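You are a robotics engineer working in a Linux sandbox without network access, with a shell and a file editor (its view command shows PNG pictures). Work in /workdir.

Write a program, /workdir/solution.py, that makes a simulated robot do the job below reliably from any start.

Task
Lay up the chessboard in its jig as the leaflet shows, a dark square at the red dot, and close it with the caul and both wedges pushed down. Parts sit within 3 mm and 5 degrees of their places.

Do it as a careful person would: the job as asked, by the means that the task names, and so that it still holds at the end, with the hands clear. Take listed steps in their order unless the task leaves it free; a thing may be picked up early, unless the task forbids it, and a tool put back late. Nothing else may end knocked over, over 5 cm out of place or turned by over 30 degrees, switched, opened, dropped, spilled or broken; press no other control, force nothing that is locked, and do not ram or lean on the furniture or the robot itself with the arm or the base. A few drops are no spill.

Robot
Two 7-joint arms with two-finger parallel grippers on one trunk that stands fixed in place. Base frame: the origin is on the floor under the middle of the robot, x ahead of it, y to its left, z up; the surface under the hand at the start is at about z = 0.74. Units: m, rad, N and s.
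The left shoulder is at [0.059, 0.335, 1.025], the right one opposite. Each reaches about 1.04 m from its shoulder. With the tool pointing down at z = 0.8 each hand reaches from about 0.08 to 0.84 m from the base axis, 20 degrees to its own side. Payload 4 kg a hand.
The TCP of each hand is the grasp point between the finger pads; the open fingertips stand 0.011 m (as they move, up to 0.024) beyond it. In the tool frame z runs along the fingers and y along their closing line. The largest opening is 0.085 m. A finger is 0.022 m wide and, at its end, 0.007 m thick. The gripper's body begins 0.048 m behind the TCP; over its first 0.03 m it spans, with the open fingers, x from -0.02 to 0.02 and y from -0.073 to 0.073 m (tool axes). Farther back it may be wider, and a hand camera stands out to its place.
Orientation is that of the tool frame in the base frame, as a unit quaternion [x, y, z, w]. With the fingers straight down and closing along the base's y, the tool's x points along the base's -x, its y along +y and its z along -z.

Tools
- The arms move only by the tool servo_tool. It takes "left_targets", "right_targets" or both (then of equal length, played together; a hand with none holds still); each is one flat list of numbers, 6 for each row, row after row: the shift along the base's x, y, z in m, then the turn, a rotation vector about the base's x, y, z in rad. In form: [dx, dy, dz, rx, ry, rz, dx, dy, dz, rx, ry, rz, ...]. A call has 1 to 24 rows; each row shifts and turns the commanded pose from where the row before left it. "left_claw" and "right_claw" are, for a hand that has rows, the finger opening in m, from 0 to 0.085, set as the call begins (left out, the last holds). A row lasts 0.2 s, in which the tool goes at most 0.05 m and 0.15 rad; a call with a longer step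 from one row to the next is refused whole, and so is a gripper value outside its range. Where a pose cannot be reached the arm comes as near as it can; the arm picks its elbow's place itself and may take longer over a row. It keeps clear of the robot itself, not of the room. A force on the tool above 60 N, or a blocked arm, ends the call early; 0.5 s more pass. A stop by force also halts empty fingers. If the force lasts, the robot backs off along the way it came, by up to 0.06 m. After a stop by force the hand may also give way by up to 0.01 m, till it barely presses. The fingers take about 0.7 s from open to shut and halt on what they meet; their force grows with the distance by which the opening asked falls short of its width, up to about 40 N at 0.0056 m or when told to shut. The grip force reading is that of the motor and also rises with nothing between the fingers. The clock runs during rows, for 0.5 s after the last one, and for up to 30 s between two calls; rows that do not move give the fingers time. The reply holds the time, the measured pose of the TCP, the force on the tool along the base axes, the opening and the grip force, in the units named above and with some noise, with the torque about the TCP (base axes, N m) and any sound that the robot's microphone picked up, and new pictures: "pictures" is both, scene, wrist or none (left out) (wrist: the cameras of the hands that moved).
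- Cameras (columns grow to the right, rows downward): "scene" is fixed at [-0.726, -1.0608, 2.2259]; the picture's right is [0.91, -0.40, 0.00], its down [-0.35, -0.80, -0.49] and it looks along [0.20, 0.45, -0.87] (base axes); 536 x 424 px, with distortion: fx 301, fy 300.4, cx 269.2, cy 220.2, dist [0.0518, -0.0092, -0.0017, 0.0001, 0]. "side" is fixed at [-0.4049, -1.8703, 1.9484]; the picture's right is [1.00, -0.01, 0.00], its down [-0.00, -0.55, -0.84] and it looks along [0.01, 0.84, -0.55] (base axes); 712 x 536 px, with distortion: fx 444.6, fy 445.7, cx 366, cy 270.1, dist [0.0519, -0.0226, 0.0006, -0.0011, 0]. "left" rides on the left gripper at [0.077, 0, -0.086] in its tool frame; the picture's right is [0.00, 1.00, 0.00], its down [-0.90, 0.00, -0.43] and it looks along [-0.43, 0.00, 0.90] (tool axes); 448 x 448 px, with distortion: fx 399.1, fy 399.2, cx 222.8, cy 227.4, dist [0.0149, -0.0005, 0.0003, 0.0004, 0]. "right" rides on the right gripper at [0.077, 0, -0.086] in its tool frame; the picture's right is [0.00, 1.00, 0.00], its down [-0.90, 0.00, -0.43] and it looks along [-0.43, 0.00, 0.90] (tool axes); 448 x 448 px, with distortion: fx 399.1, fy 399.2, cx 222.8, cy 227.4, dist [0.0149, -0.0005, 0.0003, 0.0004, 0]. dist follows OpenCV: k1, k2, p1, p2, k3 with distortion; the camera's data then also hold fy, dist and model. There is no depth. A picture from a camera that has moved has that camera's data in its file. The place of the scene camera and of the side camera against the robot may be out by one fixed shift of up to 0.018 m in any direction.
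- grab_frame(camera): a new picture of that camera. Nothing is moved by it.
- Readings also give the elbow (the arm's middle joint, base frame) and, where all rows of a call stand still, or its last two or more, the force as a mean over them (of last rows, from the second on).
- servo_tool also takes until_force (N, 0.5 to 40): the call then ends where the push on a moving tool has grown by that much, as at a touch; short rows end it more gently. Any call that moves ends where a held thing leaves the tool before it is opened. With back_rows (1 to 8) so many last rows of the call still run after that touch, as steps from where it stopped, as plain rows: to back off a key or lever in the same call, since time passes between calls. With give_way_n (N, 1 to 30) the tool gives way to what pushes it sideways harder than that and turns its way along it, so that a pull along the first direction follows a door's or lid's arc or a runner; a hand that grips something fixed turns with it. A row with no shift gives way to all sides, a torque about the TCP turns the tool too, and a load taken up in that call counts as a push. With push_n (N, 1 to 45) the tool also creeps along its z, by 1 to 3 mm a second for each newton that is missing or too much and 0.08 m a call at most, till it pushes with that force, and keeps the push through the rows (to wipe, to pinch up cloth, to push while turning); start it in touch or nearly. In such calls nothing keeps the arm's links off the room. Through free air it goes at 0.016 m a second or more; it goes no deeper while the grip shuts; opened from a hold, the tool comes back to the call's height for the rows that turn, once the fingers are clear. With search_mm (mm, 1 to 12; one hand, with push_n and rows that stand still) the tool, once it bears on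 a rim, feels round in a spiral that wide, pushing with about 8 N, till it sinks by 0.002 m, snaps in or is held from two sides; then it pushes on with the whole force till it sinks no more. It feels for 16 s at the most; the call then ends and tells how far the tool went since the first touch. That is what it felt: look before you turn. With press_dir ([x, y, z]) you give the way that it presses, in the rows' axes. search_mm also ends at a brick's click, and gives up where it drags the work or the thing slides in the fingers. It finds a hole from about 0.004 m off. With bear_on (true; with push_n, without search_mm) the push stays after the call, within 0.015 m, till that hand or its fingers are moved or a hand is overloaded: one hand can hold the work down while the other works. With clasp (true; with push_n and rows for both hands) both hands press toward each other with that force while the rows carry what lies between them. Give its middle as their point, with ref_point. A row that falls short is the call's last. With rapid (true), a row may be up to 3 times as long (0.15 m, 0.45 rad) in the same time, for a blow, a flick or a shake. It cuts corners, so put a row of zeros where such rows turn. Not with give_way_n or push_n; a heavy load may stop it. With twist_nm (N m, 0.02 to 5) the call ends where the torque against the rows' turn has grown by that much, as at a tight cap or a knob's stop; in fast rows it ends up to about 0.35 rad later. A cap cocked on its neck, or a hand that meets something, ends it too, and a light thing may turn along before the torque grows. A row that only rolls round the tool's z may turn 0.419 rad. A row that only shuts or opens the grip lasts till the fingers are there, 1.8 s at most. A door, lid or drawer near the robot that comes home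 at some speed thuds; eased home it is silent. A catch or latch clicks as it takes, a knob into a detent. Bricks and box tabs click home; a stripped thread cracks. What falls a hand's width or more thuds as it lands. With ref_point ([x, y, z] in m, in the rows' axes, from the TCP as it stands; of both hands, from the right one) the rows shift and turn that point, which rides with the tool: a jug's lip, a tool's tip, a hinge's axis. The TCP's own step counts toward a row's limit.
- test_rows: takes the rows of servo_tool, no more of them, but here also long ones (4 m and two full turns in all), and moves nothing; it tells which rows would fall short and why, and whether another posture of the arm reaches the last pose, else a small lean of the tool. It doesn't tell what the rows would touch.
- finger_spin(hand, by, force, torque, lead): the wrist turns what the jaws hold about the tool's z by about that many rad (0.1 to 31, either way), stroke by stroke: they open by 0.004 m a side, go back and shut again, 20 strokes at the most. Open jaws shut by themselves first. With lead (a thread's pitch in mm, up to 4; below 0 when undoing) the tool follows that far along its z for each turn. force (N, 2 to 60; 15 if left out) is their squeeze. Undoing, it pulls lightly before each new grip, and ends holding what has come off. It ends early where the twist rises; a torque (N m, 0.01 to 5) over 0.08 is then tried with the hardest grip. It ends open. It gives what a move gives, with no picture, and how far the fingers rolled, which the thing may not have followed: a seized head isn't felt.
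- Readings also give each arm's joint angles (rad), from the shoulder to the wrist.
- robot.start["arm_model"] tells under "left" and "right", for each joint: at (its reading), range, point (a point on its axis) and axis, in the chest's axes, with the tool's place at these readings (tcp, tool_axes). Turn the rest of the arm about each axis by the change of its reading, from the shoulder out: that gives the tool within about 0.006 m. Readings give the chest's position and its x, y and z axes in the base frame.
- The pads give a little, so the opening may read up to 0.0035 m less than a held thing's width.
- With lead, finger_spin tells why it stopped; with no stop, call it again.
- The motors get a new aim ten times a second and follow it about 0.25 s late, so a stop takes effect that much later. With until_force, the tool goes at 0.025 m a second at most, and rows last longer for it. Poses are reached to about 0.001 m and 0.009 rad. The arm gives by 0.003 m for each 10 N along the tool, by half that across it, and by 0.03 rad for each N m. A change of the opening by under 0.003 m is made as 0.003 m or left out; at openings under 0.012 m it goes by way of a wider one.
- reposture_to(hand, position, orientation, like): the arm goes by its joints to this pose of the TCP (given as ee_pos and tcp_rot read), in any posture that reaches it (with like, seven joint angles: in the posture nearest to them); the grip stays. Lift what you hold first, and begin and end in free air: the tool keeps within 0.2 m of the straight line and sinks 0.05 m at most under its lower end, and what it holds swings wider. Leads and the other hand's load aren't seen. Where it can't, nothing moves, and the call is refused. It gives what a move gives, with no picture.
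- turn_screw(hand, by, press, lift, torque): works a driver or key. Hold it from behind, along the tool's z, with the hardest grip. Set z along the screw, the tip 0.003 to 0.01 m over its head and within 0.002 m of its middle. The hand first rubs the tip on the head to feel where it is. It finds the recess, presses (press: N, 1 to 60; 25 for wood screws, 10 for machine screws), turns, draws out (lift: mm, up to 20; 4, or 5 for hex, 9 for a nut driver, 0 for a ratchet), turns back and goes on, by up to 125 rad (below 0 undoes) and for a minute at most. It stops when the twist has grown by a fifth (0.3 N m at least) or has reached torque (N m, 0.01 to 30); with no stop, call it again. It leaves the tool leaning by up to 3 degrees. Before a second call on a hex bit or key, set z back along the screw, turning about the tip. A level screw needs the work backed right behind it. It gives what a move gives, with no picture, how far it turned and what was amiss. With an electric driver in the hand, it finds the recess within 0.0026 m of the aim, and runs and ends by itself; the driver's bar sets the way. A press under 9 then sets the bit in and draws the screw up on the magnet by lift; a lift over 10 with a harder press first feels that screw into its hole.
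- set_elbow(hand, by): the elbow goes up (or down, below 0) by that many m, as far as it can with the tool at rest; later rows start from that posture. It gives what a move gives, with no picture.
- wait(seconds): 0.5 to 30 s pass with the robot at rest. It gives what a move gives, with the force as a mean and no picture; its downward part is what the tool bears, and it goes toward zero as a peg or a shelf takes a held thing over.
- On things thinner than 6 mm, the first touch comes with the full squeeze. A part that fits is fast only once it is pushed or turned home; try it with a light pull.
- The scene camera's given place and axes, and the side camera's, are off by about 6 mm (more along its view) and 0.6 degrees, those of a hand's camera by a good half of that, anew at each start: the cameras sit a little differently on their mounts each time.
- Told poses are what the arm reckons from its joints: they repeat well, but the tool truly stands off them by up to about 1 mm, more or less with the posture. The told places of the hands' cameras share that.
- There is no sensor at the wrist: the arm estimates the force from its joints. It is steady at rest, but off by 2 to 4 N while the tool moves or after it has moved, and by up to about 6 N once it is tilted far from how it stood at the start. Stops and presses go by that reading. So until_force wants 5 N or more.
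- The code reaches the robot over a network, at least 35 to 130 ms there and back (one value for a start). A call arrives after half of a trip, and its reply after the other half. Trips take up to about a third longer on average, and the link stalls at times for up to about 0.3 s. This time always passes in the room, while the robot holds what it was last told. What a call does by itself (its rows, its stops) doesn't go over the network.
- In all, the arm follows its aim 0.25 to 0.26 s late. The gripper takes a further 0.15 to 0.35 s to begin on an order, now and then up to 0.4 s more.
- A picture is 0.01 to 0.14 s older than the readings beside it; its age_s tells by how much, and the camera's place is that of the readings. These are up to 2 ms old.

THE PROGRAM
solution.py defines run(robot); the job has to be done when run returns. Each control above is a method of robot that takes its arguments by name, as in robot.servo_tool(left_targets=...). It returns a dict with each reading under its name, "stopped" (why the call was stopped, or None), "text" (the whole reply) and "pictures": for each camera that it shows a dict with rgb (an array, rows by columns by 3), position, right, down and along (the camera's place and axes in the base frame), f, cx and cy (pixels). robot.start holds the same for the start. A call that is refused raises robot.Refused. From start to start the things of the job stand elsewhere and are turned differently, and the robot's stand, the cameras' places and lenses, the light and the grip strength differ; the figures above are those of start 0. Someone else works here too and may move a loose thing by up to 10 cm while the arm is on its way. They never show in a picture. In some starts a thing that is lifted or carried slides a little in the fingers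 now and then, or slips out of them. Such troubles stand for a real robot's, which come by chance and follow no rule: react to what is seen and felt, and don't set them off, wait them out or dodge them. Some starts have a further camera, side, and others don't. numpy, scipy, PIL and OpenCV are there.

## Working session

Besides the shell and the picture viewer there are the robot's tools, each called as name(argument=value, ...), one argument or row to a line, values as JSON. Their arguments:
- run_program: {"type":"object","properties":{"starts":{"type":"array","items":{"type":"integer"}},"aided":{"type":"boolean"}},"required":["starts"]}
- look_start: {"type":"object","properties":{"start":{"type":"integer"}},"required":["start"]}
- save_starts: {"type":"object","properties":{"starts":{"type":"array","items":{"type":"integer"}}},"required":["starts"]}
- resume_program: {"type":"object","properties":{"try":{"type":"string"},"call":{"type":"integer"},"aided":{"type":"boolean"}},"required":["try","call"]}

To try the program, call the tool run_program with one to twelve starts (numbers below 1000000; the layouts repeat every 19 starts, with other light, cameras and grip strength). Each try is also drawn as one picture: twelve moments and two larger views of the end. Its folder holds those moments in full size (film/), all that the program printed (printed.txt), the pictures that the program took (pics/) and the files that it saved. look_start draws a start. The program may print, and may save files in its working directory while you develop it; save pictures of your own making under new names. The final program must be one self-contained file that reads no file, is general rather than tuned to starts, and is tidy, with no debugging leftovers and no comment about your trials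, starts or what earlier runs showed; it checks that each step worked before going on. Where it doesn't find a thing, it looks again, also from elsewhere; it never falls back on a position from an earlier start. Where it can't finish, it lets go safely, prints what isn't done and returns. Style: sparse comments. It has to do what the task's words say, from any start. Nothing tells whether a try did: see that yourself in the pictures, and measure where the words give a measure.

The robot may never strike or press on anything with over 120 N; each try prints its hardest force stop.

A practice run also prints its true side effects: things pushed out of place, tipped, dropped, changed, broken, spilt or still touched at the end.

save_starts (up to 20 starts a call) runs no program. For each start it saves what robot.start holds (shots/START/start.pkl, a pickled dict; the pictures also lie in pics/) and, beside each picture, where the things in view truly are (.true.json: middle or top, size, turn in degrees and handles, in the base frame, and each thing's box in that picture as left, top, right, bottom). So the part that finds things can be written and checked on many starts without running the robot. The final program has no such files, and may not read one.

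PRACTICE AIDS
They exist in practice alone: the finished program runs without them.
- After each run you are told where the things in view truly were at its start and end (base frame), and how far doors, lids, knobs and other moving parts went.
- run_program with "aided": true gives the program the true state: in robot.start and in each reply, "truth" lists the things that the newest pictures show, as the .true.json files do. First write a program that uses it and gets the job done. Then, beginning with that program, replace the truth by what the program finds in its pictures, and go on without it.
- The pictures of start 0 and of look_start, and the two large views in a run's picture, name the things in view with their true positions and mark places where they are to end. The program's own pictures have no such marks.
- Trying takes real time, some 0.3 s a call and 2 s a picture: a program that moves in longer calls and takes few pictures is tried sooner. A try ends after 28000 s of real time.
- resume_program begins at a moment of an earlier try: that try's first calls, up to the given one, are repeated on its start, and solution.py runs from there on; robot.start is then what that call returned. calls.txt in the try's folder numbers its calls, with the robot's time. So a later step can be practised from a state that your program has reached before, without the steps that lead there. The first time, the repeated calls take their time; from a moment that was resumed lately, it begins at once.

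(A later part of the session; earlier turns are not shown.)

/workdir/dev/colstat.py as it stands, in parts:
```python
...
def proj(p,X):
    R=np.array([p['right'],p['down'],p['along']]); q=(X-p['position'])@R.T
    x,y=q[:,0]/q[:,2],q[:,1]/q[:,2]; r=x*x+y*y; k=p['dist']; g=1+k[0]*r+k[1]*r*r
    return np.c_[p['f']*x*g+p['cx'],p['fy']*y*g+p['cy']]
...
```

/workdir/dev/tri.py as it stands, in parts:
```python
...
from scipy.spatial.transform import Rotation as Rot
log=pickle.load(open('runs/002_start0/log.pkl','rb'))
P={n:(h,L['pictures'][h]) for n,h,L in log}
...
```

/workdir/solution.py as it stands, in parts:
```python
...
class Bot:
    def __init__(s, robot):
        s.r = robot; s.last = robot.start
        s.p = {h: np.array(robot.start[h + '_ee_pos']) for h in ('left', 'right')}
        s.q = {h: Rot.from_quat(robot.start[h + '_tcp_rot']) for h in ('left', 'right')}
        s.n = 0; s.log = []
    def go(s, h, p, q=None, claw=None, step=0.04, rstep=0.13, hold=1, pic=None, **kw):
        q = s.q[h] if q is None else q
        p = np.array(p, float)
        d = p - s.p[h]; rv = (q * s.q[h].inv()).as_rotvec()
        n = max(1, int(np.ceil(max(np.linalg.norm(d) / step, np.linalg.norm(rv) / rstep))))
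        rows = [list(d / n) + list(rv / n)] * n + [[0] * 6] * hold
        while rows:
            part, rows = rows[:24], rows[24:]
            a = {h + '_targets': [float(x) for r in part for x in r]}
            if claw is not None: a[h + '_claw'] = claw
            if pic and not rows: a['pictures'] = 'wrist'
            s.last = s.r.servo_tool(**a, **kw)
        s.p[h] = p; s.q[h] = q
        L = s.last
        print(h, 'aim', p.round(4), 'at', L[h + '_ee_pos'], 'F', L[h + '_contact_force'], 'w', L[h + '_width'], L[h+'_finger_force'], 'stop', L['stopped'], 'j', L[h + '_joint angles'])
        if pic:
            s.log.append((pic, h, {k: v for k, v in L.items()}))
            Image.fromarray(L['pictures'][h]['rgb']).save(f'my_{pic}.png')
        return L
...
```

View /workdir/view/a.png

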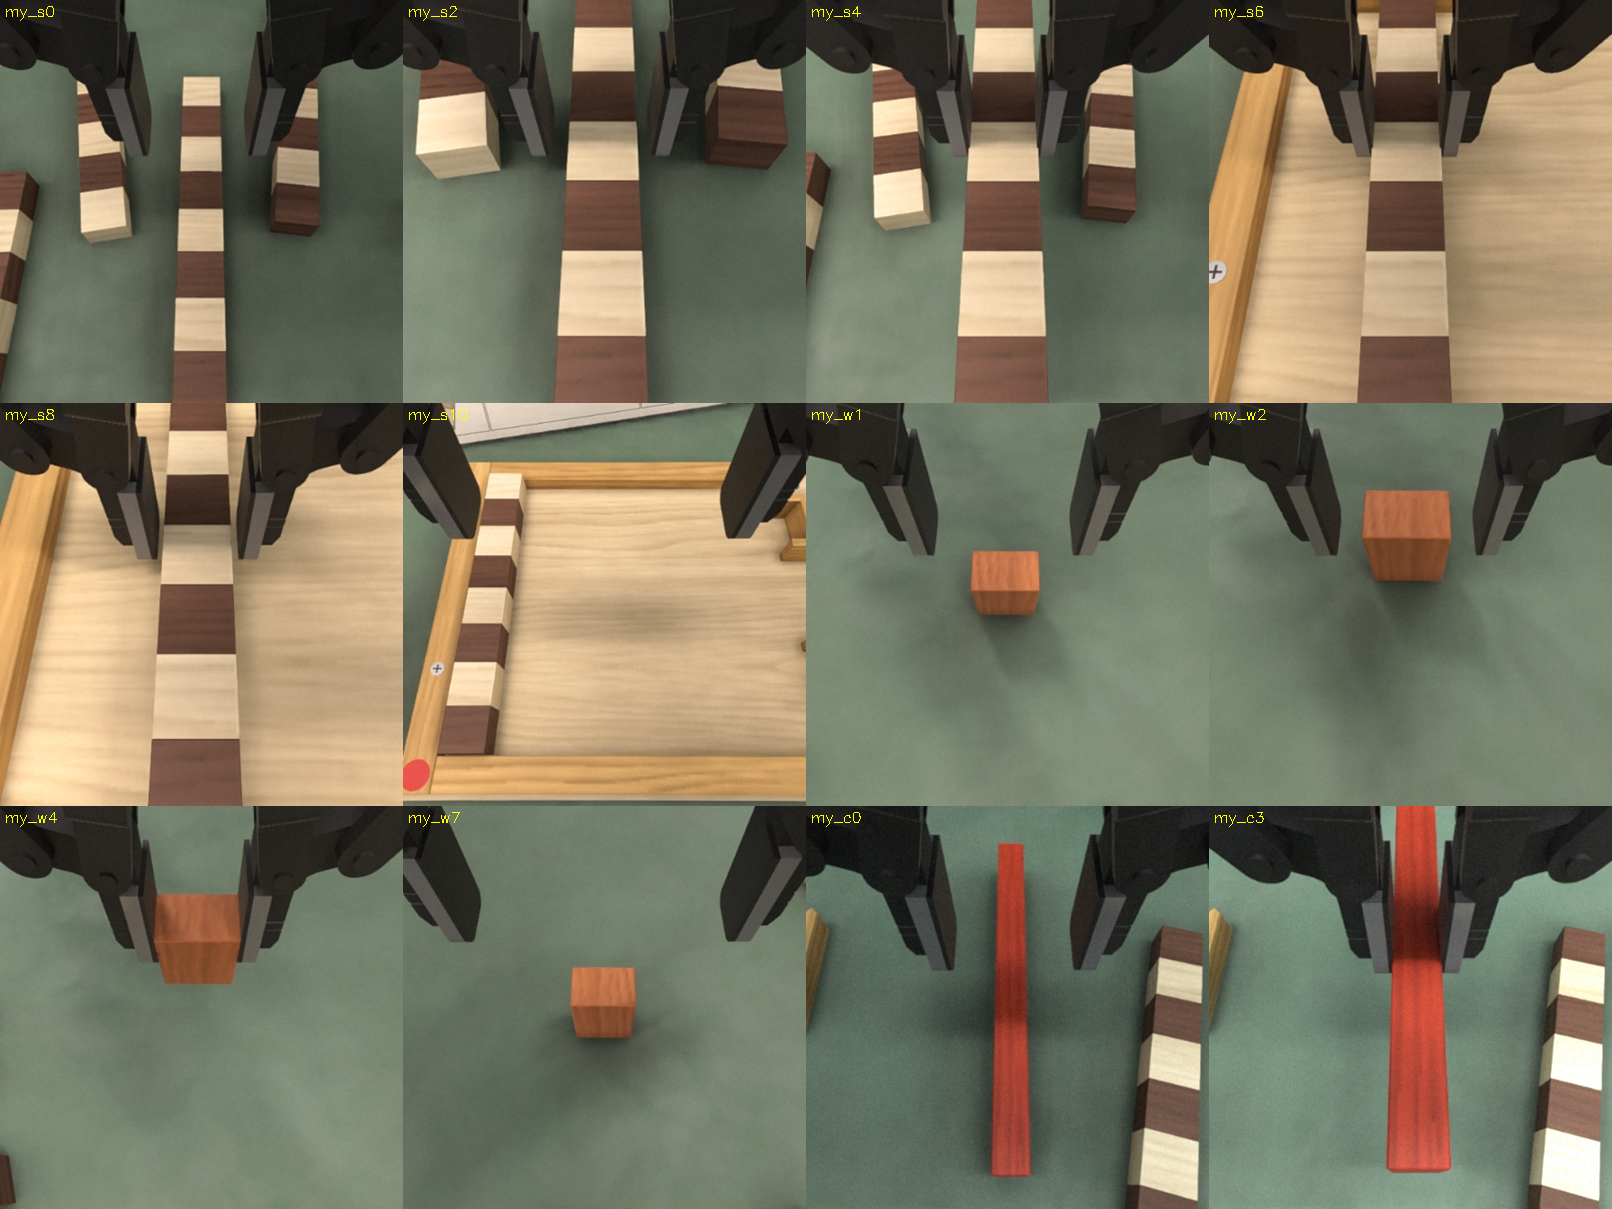

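```bash
cd /workdir
mkdir -p src; cat > src/a_geom.py <<'E'
"""Lay up a chessboard in its jig: eight strips, the caul, two wedges."""
import itertools

import cv2
import numpy as np
from scipy.spatial.transform import Rotation

MM = 0.001
DEG = np.pi / 180
X, Y, Z = np.eye(3)


# ---------------------------------------------------------------- poses and shapes

def pose(at=(0, 0, 0), turn=(0, 0, 0)):
    T = np.eye(4)
    T[:3, :3] = cv2.Rodrigues(np.array(turn, float))[0]
    T[:3, 3] = at
    return T


def inverse(T):
    out = np.eye(4)
    out[:3, :3] = T[:3, :3].T
    out[:3, 3] = -T[:3, 3] @ T[:3, :3]
    return out


def apply(T, points):
    return np.asarray(points) @ T[:3, :3].T + T[:3, 3]


def shifted(T, by):
    return pose(by) @ T


def turned(T, turn):
    """Turn about the base's axes through the pose's own origin."""
    out = pose(turn=turn) @ T
    out[:3, 3] = T[:3, 3]
    return out


def turn_between(A, B):
    return Rotation.from_matrix(B[:3, :3] @ A[:3, :3].T).as_rotvec()


def norm(v):
    return np.linalg.norm(v, axis=-1)


def unit(v):
    return v / np.maximum(norm(v), 1e-12)[..., None]


def heading(v):
    return np.arctan2(v[1], v[0])


def wrap(angle):
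    return (angle + np.pi) % (2 * np.pi) - np.pi


def block(x, y, z, low_y=None):
    """Corners of a box given in mm; low_y gives other y limits at the first z."""
    ys = (low_y or y, y)
    return MM * np.array([[x[i], ys[k][j], z[k]] for i, j, k in itertools.product((0, 1), repeat=3)])


FACES = np.array([[0, 1, 3, 2], [4, 5, 7, 6], [0, 1, 5, 4], [2, 3, 7, 6], [0, 2, 6, 4], [1, 3, 7, 5]])
EDGES = np.array([(a, a + b) for a in range(8) for b in (1, 2, 4) if not a & b])
TABLE, LIGHT, DARK, RED, CHERRY, PLY, OAK, PAPER, HAND = range(9)


class Shape:
    """A union of convex six-sided blocks, each with its material."""

    def __init__(self, blocks, paints, lines=()):
        self.corners = np.array(blocks)
        self.paints = np.broadcast_to(paints, len(blocks))
        quads = self.corners[:, FACES]
        normals = unit(np.cross(quads[:, :, 2] - quads[:, :, 0], quads[:, :, 3] - quads[:, :, 1]))
        middles = quads.mean(2)
        self.middles = self.corners.mean(1)
        self.normals = normals * np.sign(((middles - self.middles[:, None]) * normals).sum(-1))[..., None]
        self.offsets = (self.normals * middles).sum(-1)
        self.radii = norm(self.corners - self.middles[:, None]).max(1)
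        self.half = np.abs(self.corners).max((0, 1))
        self.lines = np.array([*self.corners[:, EDGES].reshape(-1, 2, 3), *lines])


class Thing:
    def __init__(self, kind, T, shape=None):
        self.kind, self.T, self.shape = kind, T, shape or SHAPES[kind]

    def at(self, T):
        return Thing(self.kind, T, self.shape)

    @property
    def middle(self):
        return self.T[:3, 3]

    @property
    def corners(self):
        return apply(self.T, self.shape.corners)

    @property
    def normals(self):
        return self.shape.normals @ self.T[:3, :3].T


SQUARE = 24 * MM
PLATE = 12 * MM
POCKETS = (-52.8 * MM, 52.8 * MM)


def strip_shape():
    """The strip runs along x with its dark end at -x."""
    ring = [(-12, -9), (12, -9), (12, 9), (-12, 9)]
    joints = [MM * np.array([(x, *ring[i]), (x, *ring[i - 1])]) for x in range(-72, 73, 24) for i in range(4)]
    return Shape([block((-96, 96), (-12, 12), (-9, 9))], LIGHT, joints)


def jig_shape(g=None):
    """The origin is on the table under the middle of the fence's inner face; the pockets lie at -y."""
    g = g or dict(px=118, py0=-257, py1=20, pz=12, ri=98, ro=116, rz=22, ry=-205, fy=18, fz=22, c=52.8, wi=16.5, wo=22,
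                  tip=-212, back=-255, top=-225.5, low=-222, bz=32)
    blocks = [block((-g['px'], g['px']), (g['py0'], g['py1']), (0, g['pz'])), block((-g['ro'], g['ro']), (0, g['fy']), (g['pz'], g['fz']))]
    for side in (-1, 1):
        x = side * g['c']
        blocks += [block((side * g['ri'], side * g['ro']), (g['ry'], 0), (g['pz'], g['rz'])),
                   block((x - g['wi'], x + g['wi']), (g['back'], g['top']), (g['pz'], g['bz']), (g['back'], g['low'])),
                   block((x - g['wo'], x - g['wi']), (g['back'], g['tip']), (g['pz'], g['bz'])),
                   block((x + g['wi'], x + g['wo']), (g['back'], g['tip']), (g['pz'], g['bz']))]
    return Shape(blocks, [PLY] + [OAK] * 9)


def finger_reach(opening):
    """How far the fingertips stand beyond the TCP."""
    return np.sqrt(0.0575 ** 2 - (opening / 2 - 0.0055) ** 2) - 0.033


def hand_shape(opening):
    tip, w = finger_reach(opening) / MM, opening / 2 / MM
    blocks = []
    for s in (-1, 1):
        blocks += [block((-11, 11), (s * w, s * (w + 7)), (tip - 38, tip)),
                   block((-9, 9), (s * w, s * (w + 14)), (tip - 38, tip - 5.5)),
                   block((-18, 18), (s * w, s * (w + 22)), (-48, tip - 36), (s * min(w, 12), s * min(w + 46, 73)))]
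    blocks += [block((-20, 20), (-73, 73), (-110, -48)), block((-56, 42), (-42, 42), (-150, -72)),
               block((40, 101), (-17, 17), (-115, -77)), block((-48, 88), (-48, 48), (-330, -135))]
    return Shape(blocks, HAND)


SHAPES = {
    'strip': strip_shape(),
    'caul': Shape([block((-96, 96), (-8, 8), (-15, 15))], RED),
    'wedge': Shape([block((-15, 15), (-10.5, 10.5), (-21, 21), (-3.1, 10.5))], CHERRY),
    'jig': jig_shape(),
    'table': Shape([block((-3000, 3000), (-3000, 3000), (-40, 0))], TABLE),
    'leaflet': Shape([block((-210, 210), (133, 136), (0, 265), (0, 193))], PAPER),
}


def clearance(movers, obstacles):
    """A lower bound of the gap between two lists of things, from their faces."""
    def spread(a, b):
        corners, normals = (np.concatenate([getattr(t, key) for t in a]) for key in ('corners', 'normals'))
        own = (normals @ corners.transpose(0, 2, 1)).max(-1)
        other = np.concatenate([t.corners for t in b])
        reach = (normals.reshape(-1, 3) @ other.reshape(-1, 3).T).reshape(len(own), 6, -1, 8).min(-1)
        return (reach - own[..., None]).max(1)
    return np.maximum(spread(movers, obstacles), spread(obstacles, movers).T).min()


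def cast(origin, rays, things):
    """Distance, owner, material and upward slope of the first face along each unit ray."""
    depth = np.full(len(rays), np.inf)
    owner, paint, up = np.full(len(rays), -1), np.full(len(rays), HAND), np.ones(len(rays))
    for index, thing in enumerate(things):
        shape = thing.shape
        start, ways = apply(inverse(thing.T), origin), rays @ thing.T[:3, :3]
        for k in range(6 if thing.kind == 'hand' else len(shape.corners)):
            to = shape.middles[k] - start
            near = np.flatnonzero(to @ to - (ways @ to) ** 2 < shape.radii[k] ** 2)
            if not len(near):
                continue
            slope = ways[near] @ shape.normals[k].T
            t = (shape.offsets[k] - shape.normals[k] @ start) / np.where(slope == 0, 1e-12, slope)
            enter = np.where(slope < 0, t, -np.inf)
            face, first = enter.argmax(1), enter.max(1)
            hit = (first > 0) & (first < np.where(slope >= 0, t, np.inf).min(1)) & (first < depth[near])
            near = near[hit]
            depth[near], owner[near], paint[near] = first[hit], index, shape.paints[k]
            up[near] = thing.normals[k, face[hit], 2]
            if thing.kind == 'strip':
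                square = np.clip((start[0] + ways[near, 0] * first[hit]) // SQUARE, -4, 3)
                paint[near] = np.where(square % 2, LIGHT, DARK)
    return depth, owner, paint, up

E
cat > src/b_view.py <<'E'

# ---------------------------------------------------------------- pictures

# Log green, log red/green and log blue/green of each material's top face, against the table's.
COLOURS = np.array([[0, 0, 0], [.68, .24, -.04], [-.35, .46, -.04], [-.54, 1.09, -.13], [.07, .64, -.27],
                    [.58, .28, -.13], [.36, .39, -.45], [.50, .17, .12], [-1.1, .16, .03]])


def expected_colour(paint, up):
    colour = COLOURS[paint].copy()
    colour[:, 0] -= 0.5 * (1 - np.clip(up, 0, 1))
    return colour


def linear(colour):
    """Brightness (weighted down) and two colour differences: the space in which edges are located."""
    green = np.exp(colour[..., :1])
    return green * np.concatenate([np.full_like(green, 0.4), np.exp(colour[..., 1:]) - 1], -1)


def log_colour(rgb):
    r, g, b = np.log(cv2.GaussianBlur(rgb.astype(np.float32), (0, 0), 0.7) + 4).transpose(2, 0, 1)
    return np.dstack([g, r - g, b - g])


class Camera:
    """What is learnt of a hand's camera: its colour cast and the error of its mount."""

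    def __init__(self):
        self.cast = None
        self.error = np.eye(4)

    def balance(self, colour):
        if self.cast is None:
            green = colour[(colour[..., 1] < -0.04) & (colour[..., 0] > np.percentile(colour[..., 0], 15))]
            self.cast = np.median(green if len(green) > 2000 else colour.reshape(-1, 3), 0)[1:]
        colour[..., 1:] -= self.cast
        few = colour[::4, ::4].reshape(-1, 3)
        levels = np.concatenate([few[norm(few[:, 1:] - COLOURS[m, 1:]) < 0.06, 0] - COLOURS[m, 0]
                                 for m in (TABLE, LIGHT, PLY)])
        colour[..., 0] -= np.median(levels if len(levels) > 100 else few[:, 0])
        return colour


class View:
    def __init__(self, picture, camera, tool, opening):
        self.camera, self.tool = camera, tool
        self.hand = Thing('hand', tool, hand_shape(opening))
        self.told = pose(picture['position'])
        self.told[:3, :3] = Rotation.from_matrix(np.array([picture[k] for k in ('right', 'down', 'along')]).T).as_matrix()
        self.focal = np.array([picture['f'], picture.get('fy', picture['f'])])
        self.centre = np.array([picture['cx'], picture['cy']])
        K = np.diag([*self.focal, 1.0])
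        K[:2, 2] = self.centre
        rgb = np.ascontiguousarray(picture['rgb'])
        self.size = np.array(rgb.shape[1::-1])
        maps = cv2.initUndistortRectifyMap(K, np.array(picture.get('dist', [0.0] * 5), float), None, K,
                                           rgb.shape[1::-1], cv2.CV_32FC1)
        self.colour = camera.balance(log_colour(cv2.remap(rgb, *maps, cv2.INTER_CUBIC, borderMode=cv2.BORDER_REPLICATE)))
        self.signal = linear(self.colour)

    @property
    def T(self):
        return self.told @ self.camera.error

    def project(self, points):
        local = apply(inverse(self.T), points)
        return local[..., :2] / np.maximum(local[..., 2:], 0.01) * self.focal + self.centre

    def rays(self, pixels):
        flat = (pixels - self.centre) / self.focal
        return unit(np.concatenate([flat, np.ones_like(flat[..., :1])], -1)) @ self.T[:3, :3].T

    def on_level(self, pixels, z):
        rays, origin = self.rays(pixels), self.T[:3, 3]
        return origin + rays * ((z - origin[2]) / np.minimum(rays[..., 2:], -0.05))

    def inside(self, pixels, margin=4):
        return ((pixels > margin) & (pixels < self.size - 1 - margin)).all(-1)

    def trace(self, pixels, things):
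        return cast(self.T[:3, 3], self.rays(pixels), [*things, self.hand])

    def edge_points(self, thing, others, reach):
        """Points on the thing's visible edges, their normals in the picture and where the edges are seen."""
        ends = thing.shape.lines
        spacing = 5 * norm(thing.middle - self.T[:3, 3]) / self.focal[0]
        counts = np.clip(norm(ends[:, 1] - ends[:, 0]) / spacing, 2, 60).astype(int)
        line = np.repeat(np.arange(len(ends)), counts)
        way = ends[line, 1] - ends[line, 0]
        points = ends[line, 0] + way * np.concatenate([(np.arange(n) + 0.7) / (n + 0.4) for n in counts])[:, None]
        world = apply(thing.T, points)
        pixels = self.project(world)
        along = unit(self.project(apply(thing.T, points + 0.01 * way)) - pixels)
        keep = self.inside(pixels)
        keep[keep] = self.trace(pixels[keep], [thing, *others])[0] > norm(world[keep] - self.T[:3, 3]) - 0.5 * MM
        points, pixels, along = points[keep], pixels[keep], along[keep]
        normal = along[:, ::-1] * [1, -1]

        beside = pixels[:, None] + np.array([-3, -1, 1, 3])[:, None] * normal[:, None]
        _, _, paint, up = self.trace(beside.reshape(-1, 2), [thing, *others])
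        sides = linear(expected_colour(paint, up)).reshape(-1, 4, 3)
        step = sides[:, 2] - sides[:, 1]
        clutter = norm(sides[:, 0] - sides[:, 1]) + norm(sides[:, 3] - sides[:, 2])
        keep = (norm(step) > 0.1) & (paint.reshape(-1, 4) != HAND).all(1)
        points, pixels, along, normal, step, clutter = (a[keep] for a in (points, pixels, along, normal, step, clutter))
        if not len(points):
            return points, normal, pixels, np.zeros(0)

        offsets = np.arange(-reach - 1.5, reach + 1.6, 0.5)
        grid = (pixels[:, None] + offsets[:, None] * normal[:, None]).astype(np.float32)
        profile = sum(cv2.remap(self.signal, grid + np.float32(t * along[:, None]), None, cv2.INTER_LINEAR,
                                borderMode=cv2.BORDER_REPLICATE) for t in (-1.5, 0, 1.5)) / 3
        profile = (profile * step[:, None]).sum(-1) / (step * step).sum(-1)[:, None]
        rise, offsets = profile[:, 4:] - profile[:, :-4], offsets[2:-2]
        mid = rise[:, 1:-1]
        peaks = (mid >= rise[:, :-2]) & (mid > rise[:, 2:])
        merit = np.where(peaks, np.minimum(mid, 0.5) / (1 + (offsets[1:-1] / reach) ** 2), 0)
        best, rows = merit.argmax(1) + 1, np.arange(len(points))
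        a, b, c = rise[rows, best - 1], rise[rows, best], rise[rows, best + 1]
        shift = offsets[best] + np.clip(0.25 * (a - c) / np.minimum(a - 2 * b + c, -1e-6), -0.5, 0.5)
        weight = (merit.max(1) > 0) * (b > 0.12) * np.clip(norm(step) / 0.3, 0, 1) / (1 + 2 * clutter / norm(step))
        return points, normal, pixels + shift[:, None] * normal, weight


def adjust(arrange, sigma, reaches, start=None):
    """Fit parameters with the prior sigma so that the edges of arrange(x) meet those in the pictures.

    arrange gives (view, thing, others) triples. Returns the parameters and the share of edges that were met.
    """
    x = np.zeros(len(sigma)) if start is None else start / sigma
    for reach in reaches:
        found = [view.edge_points(thing, others, reach) for view, thing, others in arrange(x * sigma)]
        weight = np.concatenate([f[3] for f in found])

        def misfit(x):
            return np.concatenate([((view.project(apply(thing.T, points)) - seen) * normal).sum(1)
                                   for (view, thing, _), (points, normal, seen, _) in zip(arrange(x * sigma), found)])

        x0, r0 = x, misfit(x)
        J = np.array([(misfit(x + 1e-3 * e) - r0) / 1e-3 for e in np.eye(len(x))]).T
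        for scale in np.geomspace(reach / 2, max(0.5, reach / 6), 8):
            w = weight / (1 + ((r0 + J @ (x - x0)) / scale) ** 2) / (2 * scale) ** 2
            x = np.linalg.solve(J.T * w @ J + np.eye(len(x)), J.T * w @ (J @ x0 - r0))
    met = (np.abs(misfit(x)) < 1.2) & (weight > 0)
    return x * sigma, met.sum() / max(len(met), 10)

E
cat > dev/lib.py <<'E'
import pickle, glob, json, sys, os, time
np=__import__('numpy'); np.set_printoptions(suppress=True,linewidth=170,precision=4)
for _f in sorted(glob.glob('/workdir/src/*.py')): exec(compile(open(_f).read(),_f,'exec'))
def tool_of(L,h):
    T=pose(L[h+'_ee_pos']); T[:3,:3]=Rotation.from_quat(L[h+'_tcp_rot']).as_matrix(); return T
def load_old(run,cams=None):
    cams=cams or {'left':Camera(),'right':Camera()}
    st=pickle.load(open('/workdir/shots/0/start.pkl','rb'))
    V={}
    for h in cams: V['start_'+h]=View(st['pictures'][h],cams[h],tool_of(st,h),st[h+'_width'])
    for n,h,L in pickle.load(open(run+'/log.pkl','rb')): V[n]=View(L['pictures'][h],cams[h],tool_of(L,h),L[h+'_width'])
    return V,cams
def rgb_of(v):
    c=v.colour; g=c[...,0]+4.5
    return np.clip(np.exp(np.dstack([g+c[...,2]-.13,g,g+c[...,1]-.17]))-4,0,255).astype(np.uint8)
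def draw(v,things,others=(),sc=2,reach=None,text=''):
    im=cv2.resize(rgb_of(v),None,fx=sc,fy=sc,interpolation=cv2.INTER_CUBIC)
    for t in things:
        oth=[o for o in [*things,*others] if o is not t]
        pts,n,seen,w=v.edge_points(t,oth,reach or 3)
        for p,s,k in zip(v.project(apply(t.T,pts)),seen,w):
            q=lambda p:tuple(int(round(a)) for a in (p+.5)*sc-.5)
            if reach and k>0: cv2.line(im,q(p),q(s),(255,255,0),1)
            cv2.circle(im,q(p),1,(0,255,255) if k>0 else (255,0,255),-1)
    im=im[::-1,::-1].copy(); cv2.putText(im,text,(4,16),0,0.55,(255,255,255),2); return im
def sheet(ims,cols,out='/workdir/view/a.png'):
    ims=list(ims)
    while len(ims)%cols: ims.append(np.zeros_like(ims[0]))
    cv2.imwrite(out,np.vstack([np.hstack(ims[i:i+cols]) for i in range(0,len(ims),cols)]))
E
cat > dev/fitjig.py <<'E'
exec(open('/workdir/dev/lib.py').read())
V,cams=load_old('runs/002_start0'); V5,_=load_old('runs/005_start0',cams)
views=[V[k] for k in V if k.startswith(('jig','start'))]+[V['leaf0']]
table=Thing('table',pose((0,0,.74)))
g0=dict(px=118, py0=-257, py1=20, pz=12, ri=98, ro=116, rz=22, ry=-205, fy=18, fz=22, c=52.8, wi=16.5, wo=22, tip=-212, back=-255, top=-225.5, low=-222, bz=32)
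keys=list(g0)
wv=[V[k] for k in ('w0','w1','w2','w3')]+[V5[k] for k in ('w0','w1','w2')]
wv2=[V5[k] for k in ('w6','w7','w8')]
for sgn in (0,180):
  def arrange(x):
    cams['left'].error=pose(x[:3],x[3:6]); cams['right'].error=pose(x[6:9],x[9:12])
    g={k:g0[k]+x[16+i] for i,k in enumerate(keys)}
    jig=Thing('jig',pose(np.array([.605,.085,.74])+x[12:15],(0,0,x[15])),jig_shape(g))
    w=x[16+len(keys):]
    ws=Shape([block((-15-w[0],15+w[0]),(-10.5-w[1],10.5+w[1]),(-21,21+w[3]),(-3.1+w[2],10.5+w[1]+w[4]))],CHERRY)
    w1=Thing('wedge',pose((.461+w[5],-.381+w[6],.761+x[14]),(0,0,(56+90+sgn)*DEG+w[7])),ws)
    w2=Thing('wedge',pose((.462+w[8],-.380+w[9],.761+x[14]),(0,0,(146+90+sgn)*DEG+w[10])),ws)
    return [(v,jig,[table]) for v in views]+[(v,w1,[table]) for v in wv]+[(v,w2,[table]) for v in wv2]
  sig=np.r_[[.004]*3,[.008]*3,[.004]*3,[.008]*3,.01,.01,.0003,.01,[2]*len(keys),[1,1,2,1,1],[.002,.002,.03]*2]
  t=time.time(); x,met=adjust(arrange,sig,(12,8,6,4,3,2,2)); print(sgn,time.time()-t,met)
  print(x[:16]*1000); print({k:round(float(g0[k]+x[16+i]),2) for i,k in enumerate(keys)}); print(x[16+len(keys):])
  A=arrange(x)
  if sgn==0: sheet([draw(v,[t],o,1.4,3) for v,t,o in [A[i] for i in (2,4,6,7,10,12)]],3)
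E
python dev/fitjig.py
```

```text
0 0.8841829299926758 0.8113612004287245
[ -0.5416   0.0674   5.0845 -13.6061   0.54     3.2081  -1.7528  -1.3602  -7.9195  -1.1219   1.2003   2.2812   0.0289   0.2837  -0.2337  -1.3177]
{'px': 118.0, 'py0': -257.0, 'py1': 20.0, 'pz': 12.0, 'ri': 98.0, 'ro': 116.0, 'rz': 22.0, 'ry': -205.0, 'fy': 18.0, 'fz': 22.0, 'c': 52.8, 'wi': 16.5, 'wo': 22.0, 'tip': -212.0, 'back': -255.0, 'top': -225.5, 'low': -222.0, 'bz': 32.0}
[ 0.      0.      0.      0.      0.      0.0002 -0.0004 -0.0163 -0.0004 -0.0015 -0.0047]
180 0.8833518028259277 0.7328927733958644
[ -0.5026   0.2058   5.1197 -13.4382   0.3678   3.7937  -1.8956  -1.3557  -7.8761  -1.0648   1.7278   3.2636   0.1714   0.2883  -0.2493  -2.0117]
{'px': 118.0, 'py0': -257.0, 'py1': 20.0, 'pz': 12.0, 'ri': 98.0, 'ro': 116.0, 'rz': 22.0, 'ry': -205.0, 'fy': 18.0, 'fz': 22.0, 'c': 52.8, 'wi': 16.5, 'wo': 22.0, 'tip': -212.0, 'back': -255.0, 'top': -225.5, 'low': -222.0, 'bz': 32.0}
[ 0.      0.      0.      0.      0.      0.     -0.0008 -0.0118 -0.0002 -0.0015 -0.0035]
```

View /workdir/view/a.png

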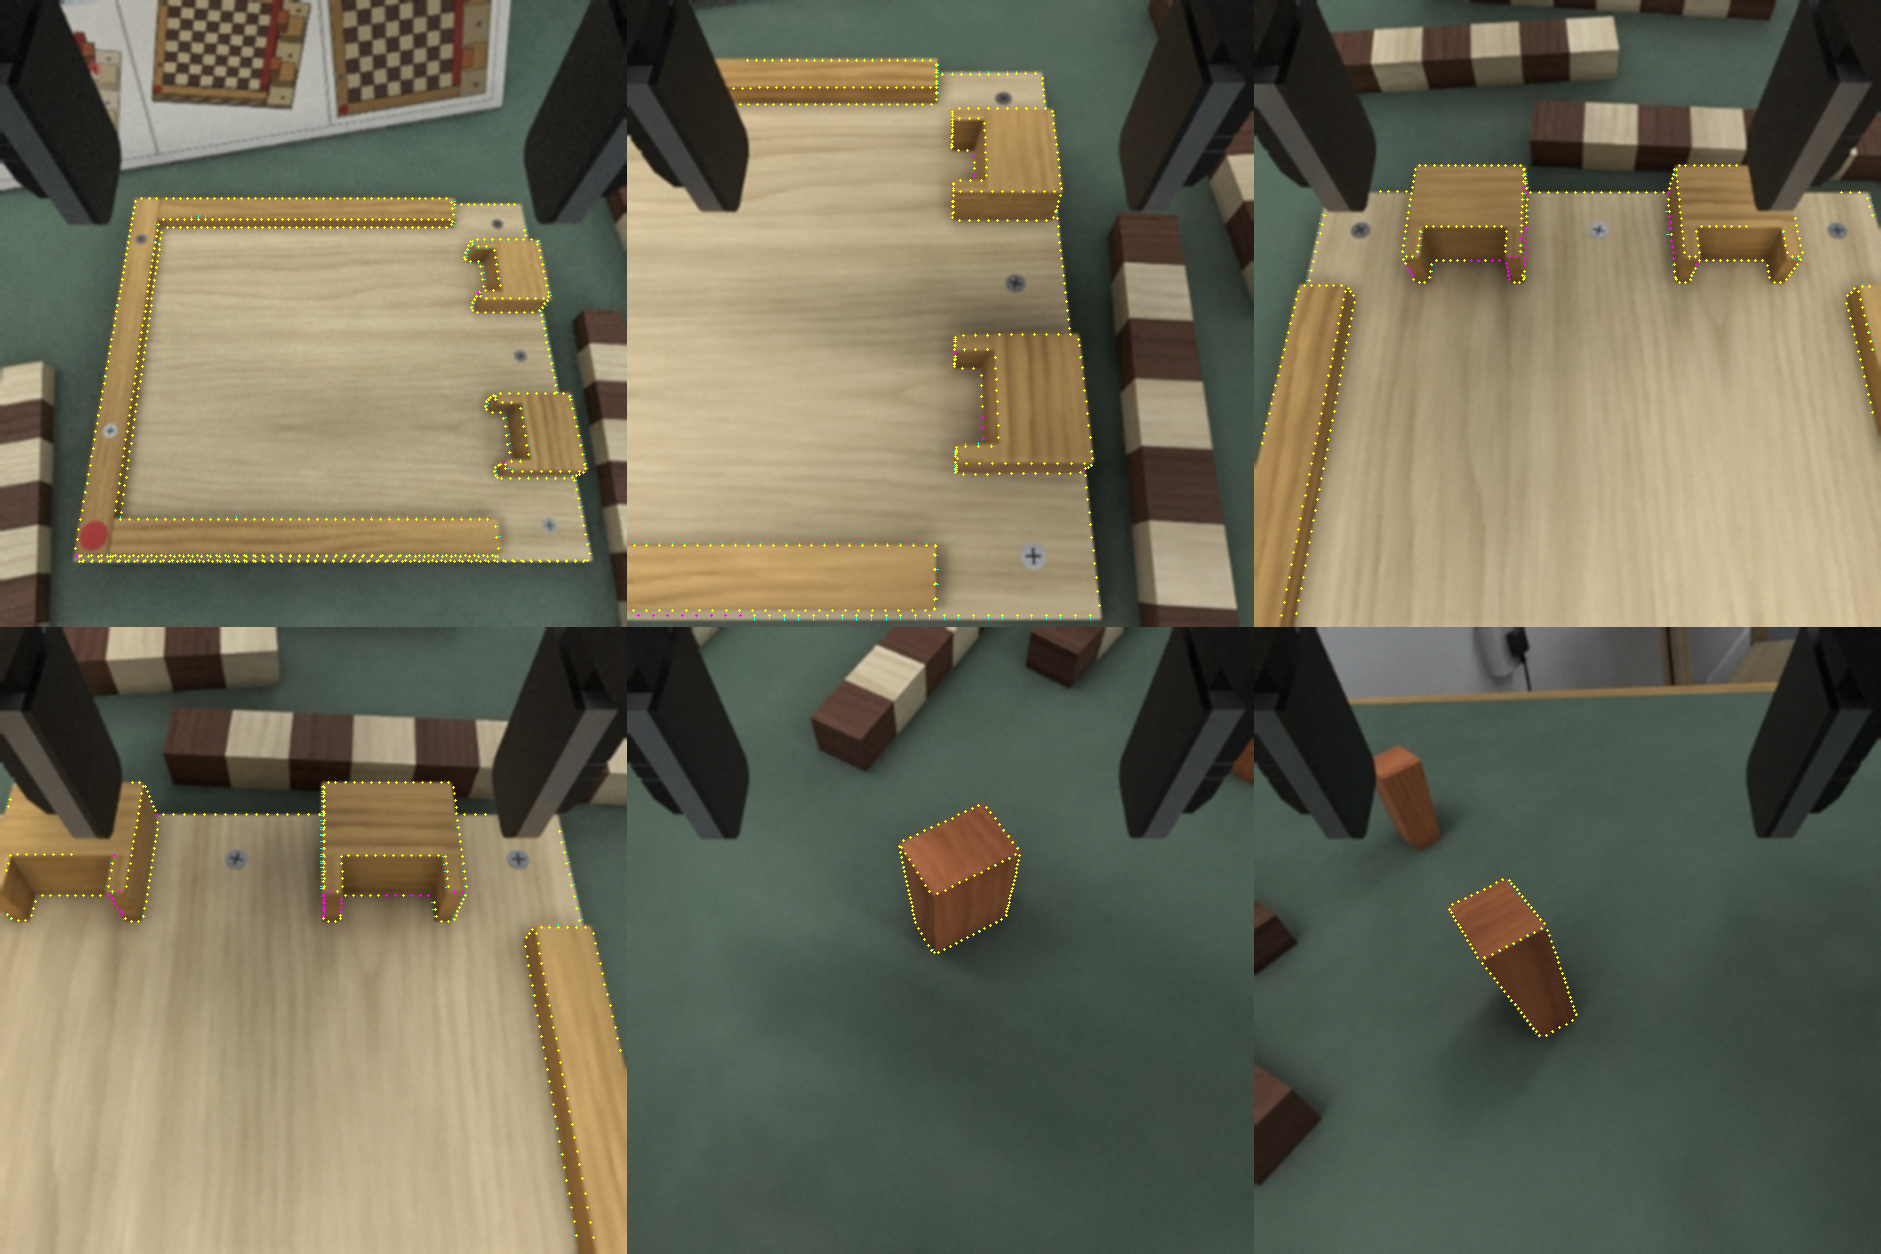

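```bash
cd /workdir; cat >> dev/lib.py <<'E'
def adjust_shape(arrange,sigma,reaches):
    x=np.zeros(len(sigma))
    for reach in reaches:
        A=arrange(x*sigma); found=[]
        for v,t,o in A:
            pts,n,seen,w=v.edge_points(t,o,reach); L=t.shape.lines; d=L[:,1]-L[:,0]
            f=np.clip(((pts[:,None]-L[None,:,0])*d).sum(-1)/(d*d).sum(-1),0,1)
            k=norm(L[None,:,0]+f[...,None]*d-pts[:,None]).argmin(1)
            found.append((k,f[np.arange(len(k)),k],n,seen,w))
        weight=np.concatenate([f[4] for f in found])
        def misfit(x):
            return np.concatenate([((v.project(apply(t.T,t.shape.lines[k,0]*(1-f[:,None])+t.shape.lines[k,1]*f[:,None]))-seen)*n).sum(1) for (v,t,_),(k,f,n,seen,w) in zip(arrange(x*sigma),found)])
        x0,r0=x,misfit(x); J=np.array([(misfit(x+1e-3*e)-r0)/1e-3 for e in np.eye(len(x))]).T
        for scale in np.geomspace(reach/2,max(.5,reach/6),8):
            w=weight/(1+((r0+J@(x-x0))/scale)**2)/(2*scale)**2
            x=np.linalg.solve(J.T*w@J+np.eye(len(x)),J.T*w@(J@x0-r0))
    met=(np.abs(misfit(x))<1.2)&(weight>0)
    return x*sigma,met.mean()
E
sed -i 's/x,met=adjust(/x,met=adjust_shape(/; s/for sgn in (0,180)/for sgn in (0,)/' dev/fitjig.py; python dev/fitjig.py
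cat > dev/cols.py <<'E'
exec(open('/workdir/dev/fitjig.py').read())
jig=A[0][1]
S={}
T=json.load(open('shots/0/pics/000_left.true.json'))['things']
parts=[Thing({'ch':'strip','re':'caul'}[t['name'][:2]],pose(t['centre'],(0,0,(t['yaw']+90)*DEG))) for t in T if 'wedge' not in t['name'] and 'leaf' not in t['name']]+[A[10][1]]
leaf=Thing('leaflet',pose((.874,.053,.74),(0,0,-78*DEG))@pose((0,-.0965,0)))
for k,v in V.items():
    px=np.stack(np.meshgrid(np.arange(0,448,2.),np.arange(0,448,2.)),-1)
    d,o,p,u=v.trace(px.reshape(-1,2),[table,jig,leaf,*parts])
    lab=(p*2+(u<.5)).reshape(224,224).astype(np.uint8); ok=cv2.erode(lab,np.ones((5,5)))==cv2.dilate(lab,np.ones((5,5)))
    c=v.colour[::2,::2]
    for l in np.unique(lab[ok]): S.setdefault(l,[]).append(c[ok&(lab==l)])
    if k=='leaf0': sheet([draw(v,[leaf],[table,jig]),draw(V['jig0'],[leaf,*parts],[table,jig])],2)
for l in sorted(S):
    c=np.concatenate(S[l]); print('TABLE LIGHT DARK RED CHERRY PLY OAK PAPER HAND'.split()[l//2],'side' if l%2 else 'top ',len(c),*[np.percentile(c[:,i],[3,20,50,80,97]).round(2) for i in range(3)])
E
python dev/cols.py | tail -18
```

```text
0 1.3816344738006592 0.9308016877637131
[ 1.5096  1.9644  5.6238 -8.1114 -1.2324  2.1039 -1.946  -1.4837 -6.1456 -2.0793  2.0974  1.4218 -0.0767  1.5414  0.0057 -0.775 ]
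{'px': 118.23, 'py0': -258.09, 'py1': 21.68, 'pz': 12.16, 'ri': 96.94, 'ro': 115.01, 'rz': 22.57, 'ry': -206.69, 'fy': 18.27, 'fz': 22.88, 'c': 52.07, 'wi': 15.96, 'wo': 21.9, 'tip': -212.89, 'back': -255.98, 'top': -226.3, 'low': -223.18, 'bz': 31.7}
[-0.0966 -0.2082 -0.4026 -0.4279 -0.1927  0.     -0.0006 -0.0104 -0.0003 -0.0015 -0.0013]
[ 1.5096  1.9644  5.6238 -8.1114 -1.2324  2.1039 -1.946  -1.4837 -6.1456 -2.0793  2.0974  1.4218 -0.0767  1.5414  0.0057 -0.775 ]
{'px': 118.23, 'py0': -258.09, 'py1': 21.68, 'pz': 12.16, 'ri': 96.94, 'ro': 115.01, 'rz': 22.57, 'ry': -206.69, 'fy': 18.27, 'fz': 22.88, 'c': 52.07, 'wi': 15.96, 'wo': 21.9, 'tip': -212.89, 'back': -255.98, 'top': -226.3, 'low': -223.18, 'bz': 31.7}
[-0.0966 -0.2082 -0.4026 -0.4279 -0.1927  0.     -0.0006 -0.0104 -0.0003 -0.0015 -0.0013]
TABLE top  286096 [-0.36 -0.11  0.03  0.15  0.53] [-0.04 -0.02 -0.    0.01  0.14] [-0.02 -0.01  0.    0.01  0.12]
LIGHT top  7282 [0.43 0.57 0.65 0.72 0.78] [0.22 0.23 0.23 0.24 0.25] [-0.06 -0.05 -0.04 -0.03 -0.02]
LIGHT side 1726 [-0.3  -0.13  0.03  0.17  0.24] [0.2  0.22 0.24 0.27 0.3 ] [-0.19 -0.14 -0.1  -0.08 -0.07]
DARK top  8342 [-0.6  -0.49 -0.37 -0.29 -0.21] [0.4  0.43 0.45 0.47 0.49] [-0.07 -0.05 -0.03 -0.02  0.  ]
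DARK side 2513 [-1.54 -1.23 -1.04 -0.92 -0.81] [0.42 0.45 0.48 0.52 0.61] [-0.32 -0.2  -0.13 -0.09 -0.06]
RED side 1 [-1.06 -1.06 -1.06 -1.06 -1.06] [1.1 1.1 1.1 1.1 1.1] [-0.21 -0.21 -0.21 -0.21 -0.21]
CHERRY top  1528 [-0.12 -0.06 -0.    0.07  0.14] [0.63 0.64 0.65 0.66 0.67] [-0.3  -0.29 -0.27 -0.26 -0.25]
CHERRY side 1942 [-0.67 -0.59 -0.51 -0.37 -0.26] [0.59 0.62 0.63 0.65 0.66] [-0.38 -0.35 -0.32 -0.29 -0.25]
PLY top  166147 [0.34 0.53 0.64 0.71 0.77] [0.24 0.25 0.26 0.27 0.28] [-0.12 -0.11 -0.09 -0.08 -0.07]
PLY side 6 [-0.16 -0.13 -0.08 -0.04 -0.02] [0.24 0.24 0.24 0.26 0.27] [-0.12 -0.12 -0.09 -0.06 -0.05]
OAK top  28603 [0.13 0.29 0.42 0.53 0.61] [0.35 0.36 0.38 0.39 0.42] [-0.36 -0.33 -0.31 -0.29 -0.27]
OAK side 2956 [-0.38 -0.15 -0.    0.08  0.18] [0.42 0.45 0.46 0.47 0.5 ] [-0.5  -0.46 -0.43 -0.4  -0.36]
PAPER side 165003 [-0.46  0.24  0.66  0.85  0.91] [0.15 0.17 0.18 0.28 0.44] [-0.27 -0.08  0.08  0.09  0.11]
HAND top  13767 [0.51 0.53 0.72 0.74 0.75] [0.13 0.14 0.15 0.15 0.16] [0.11 0.12 0.12 0.13 0.13]
HAND side 96317 [-1.62 -1.14 -0.85 -0.25  0.7 ] [-0.01  0.12  0.17  0.22  0.29] [-0.1  -0.02  0.05  0.1   0.15]
```

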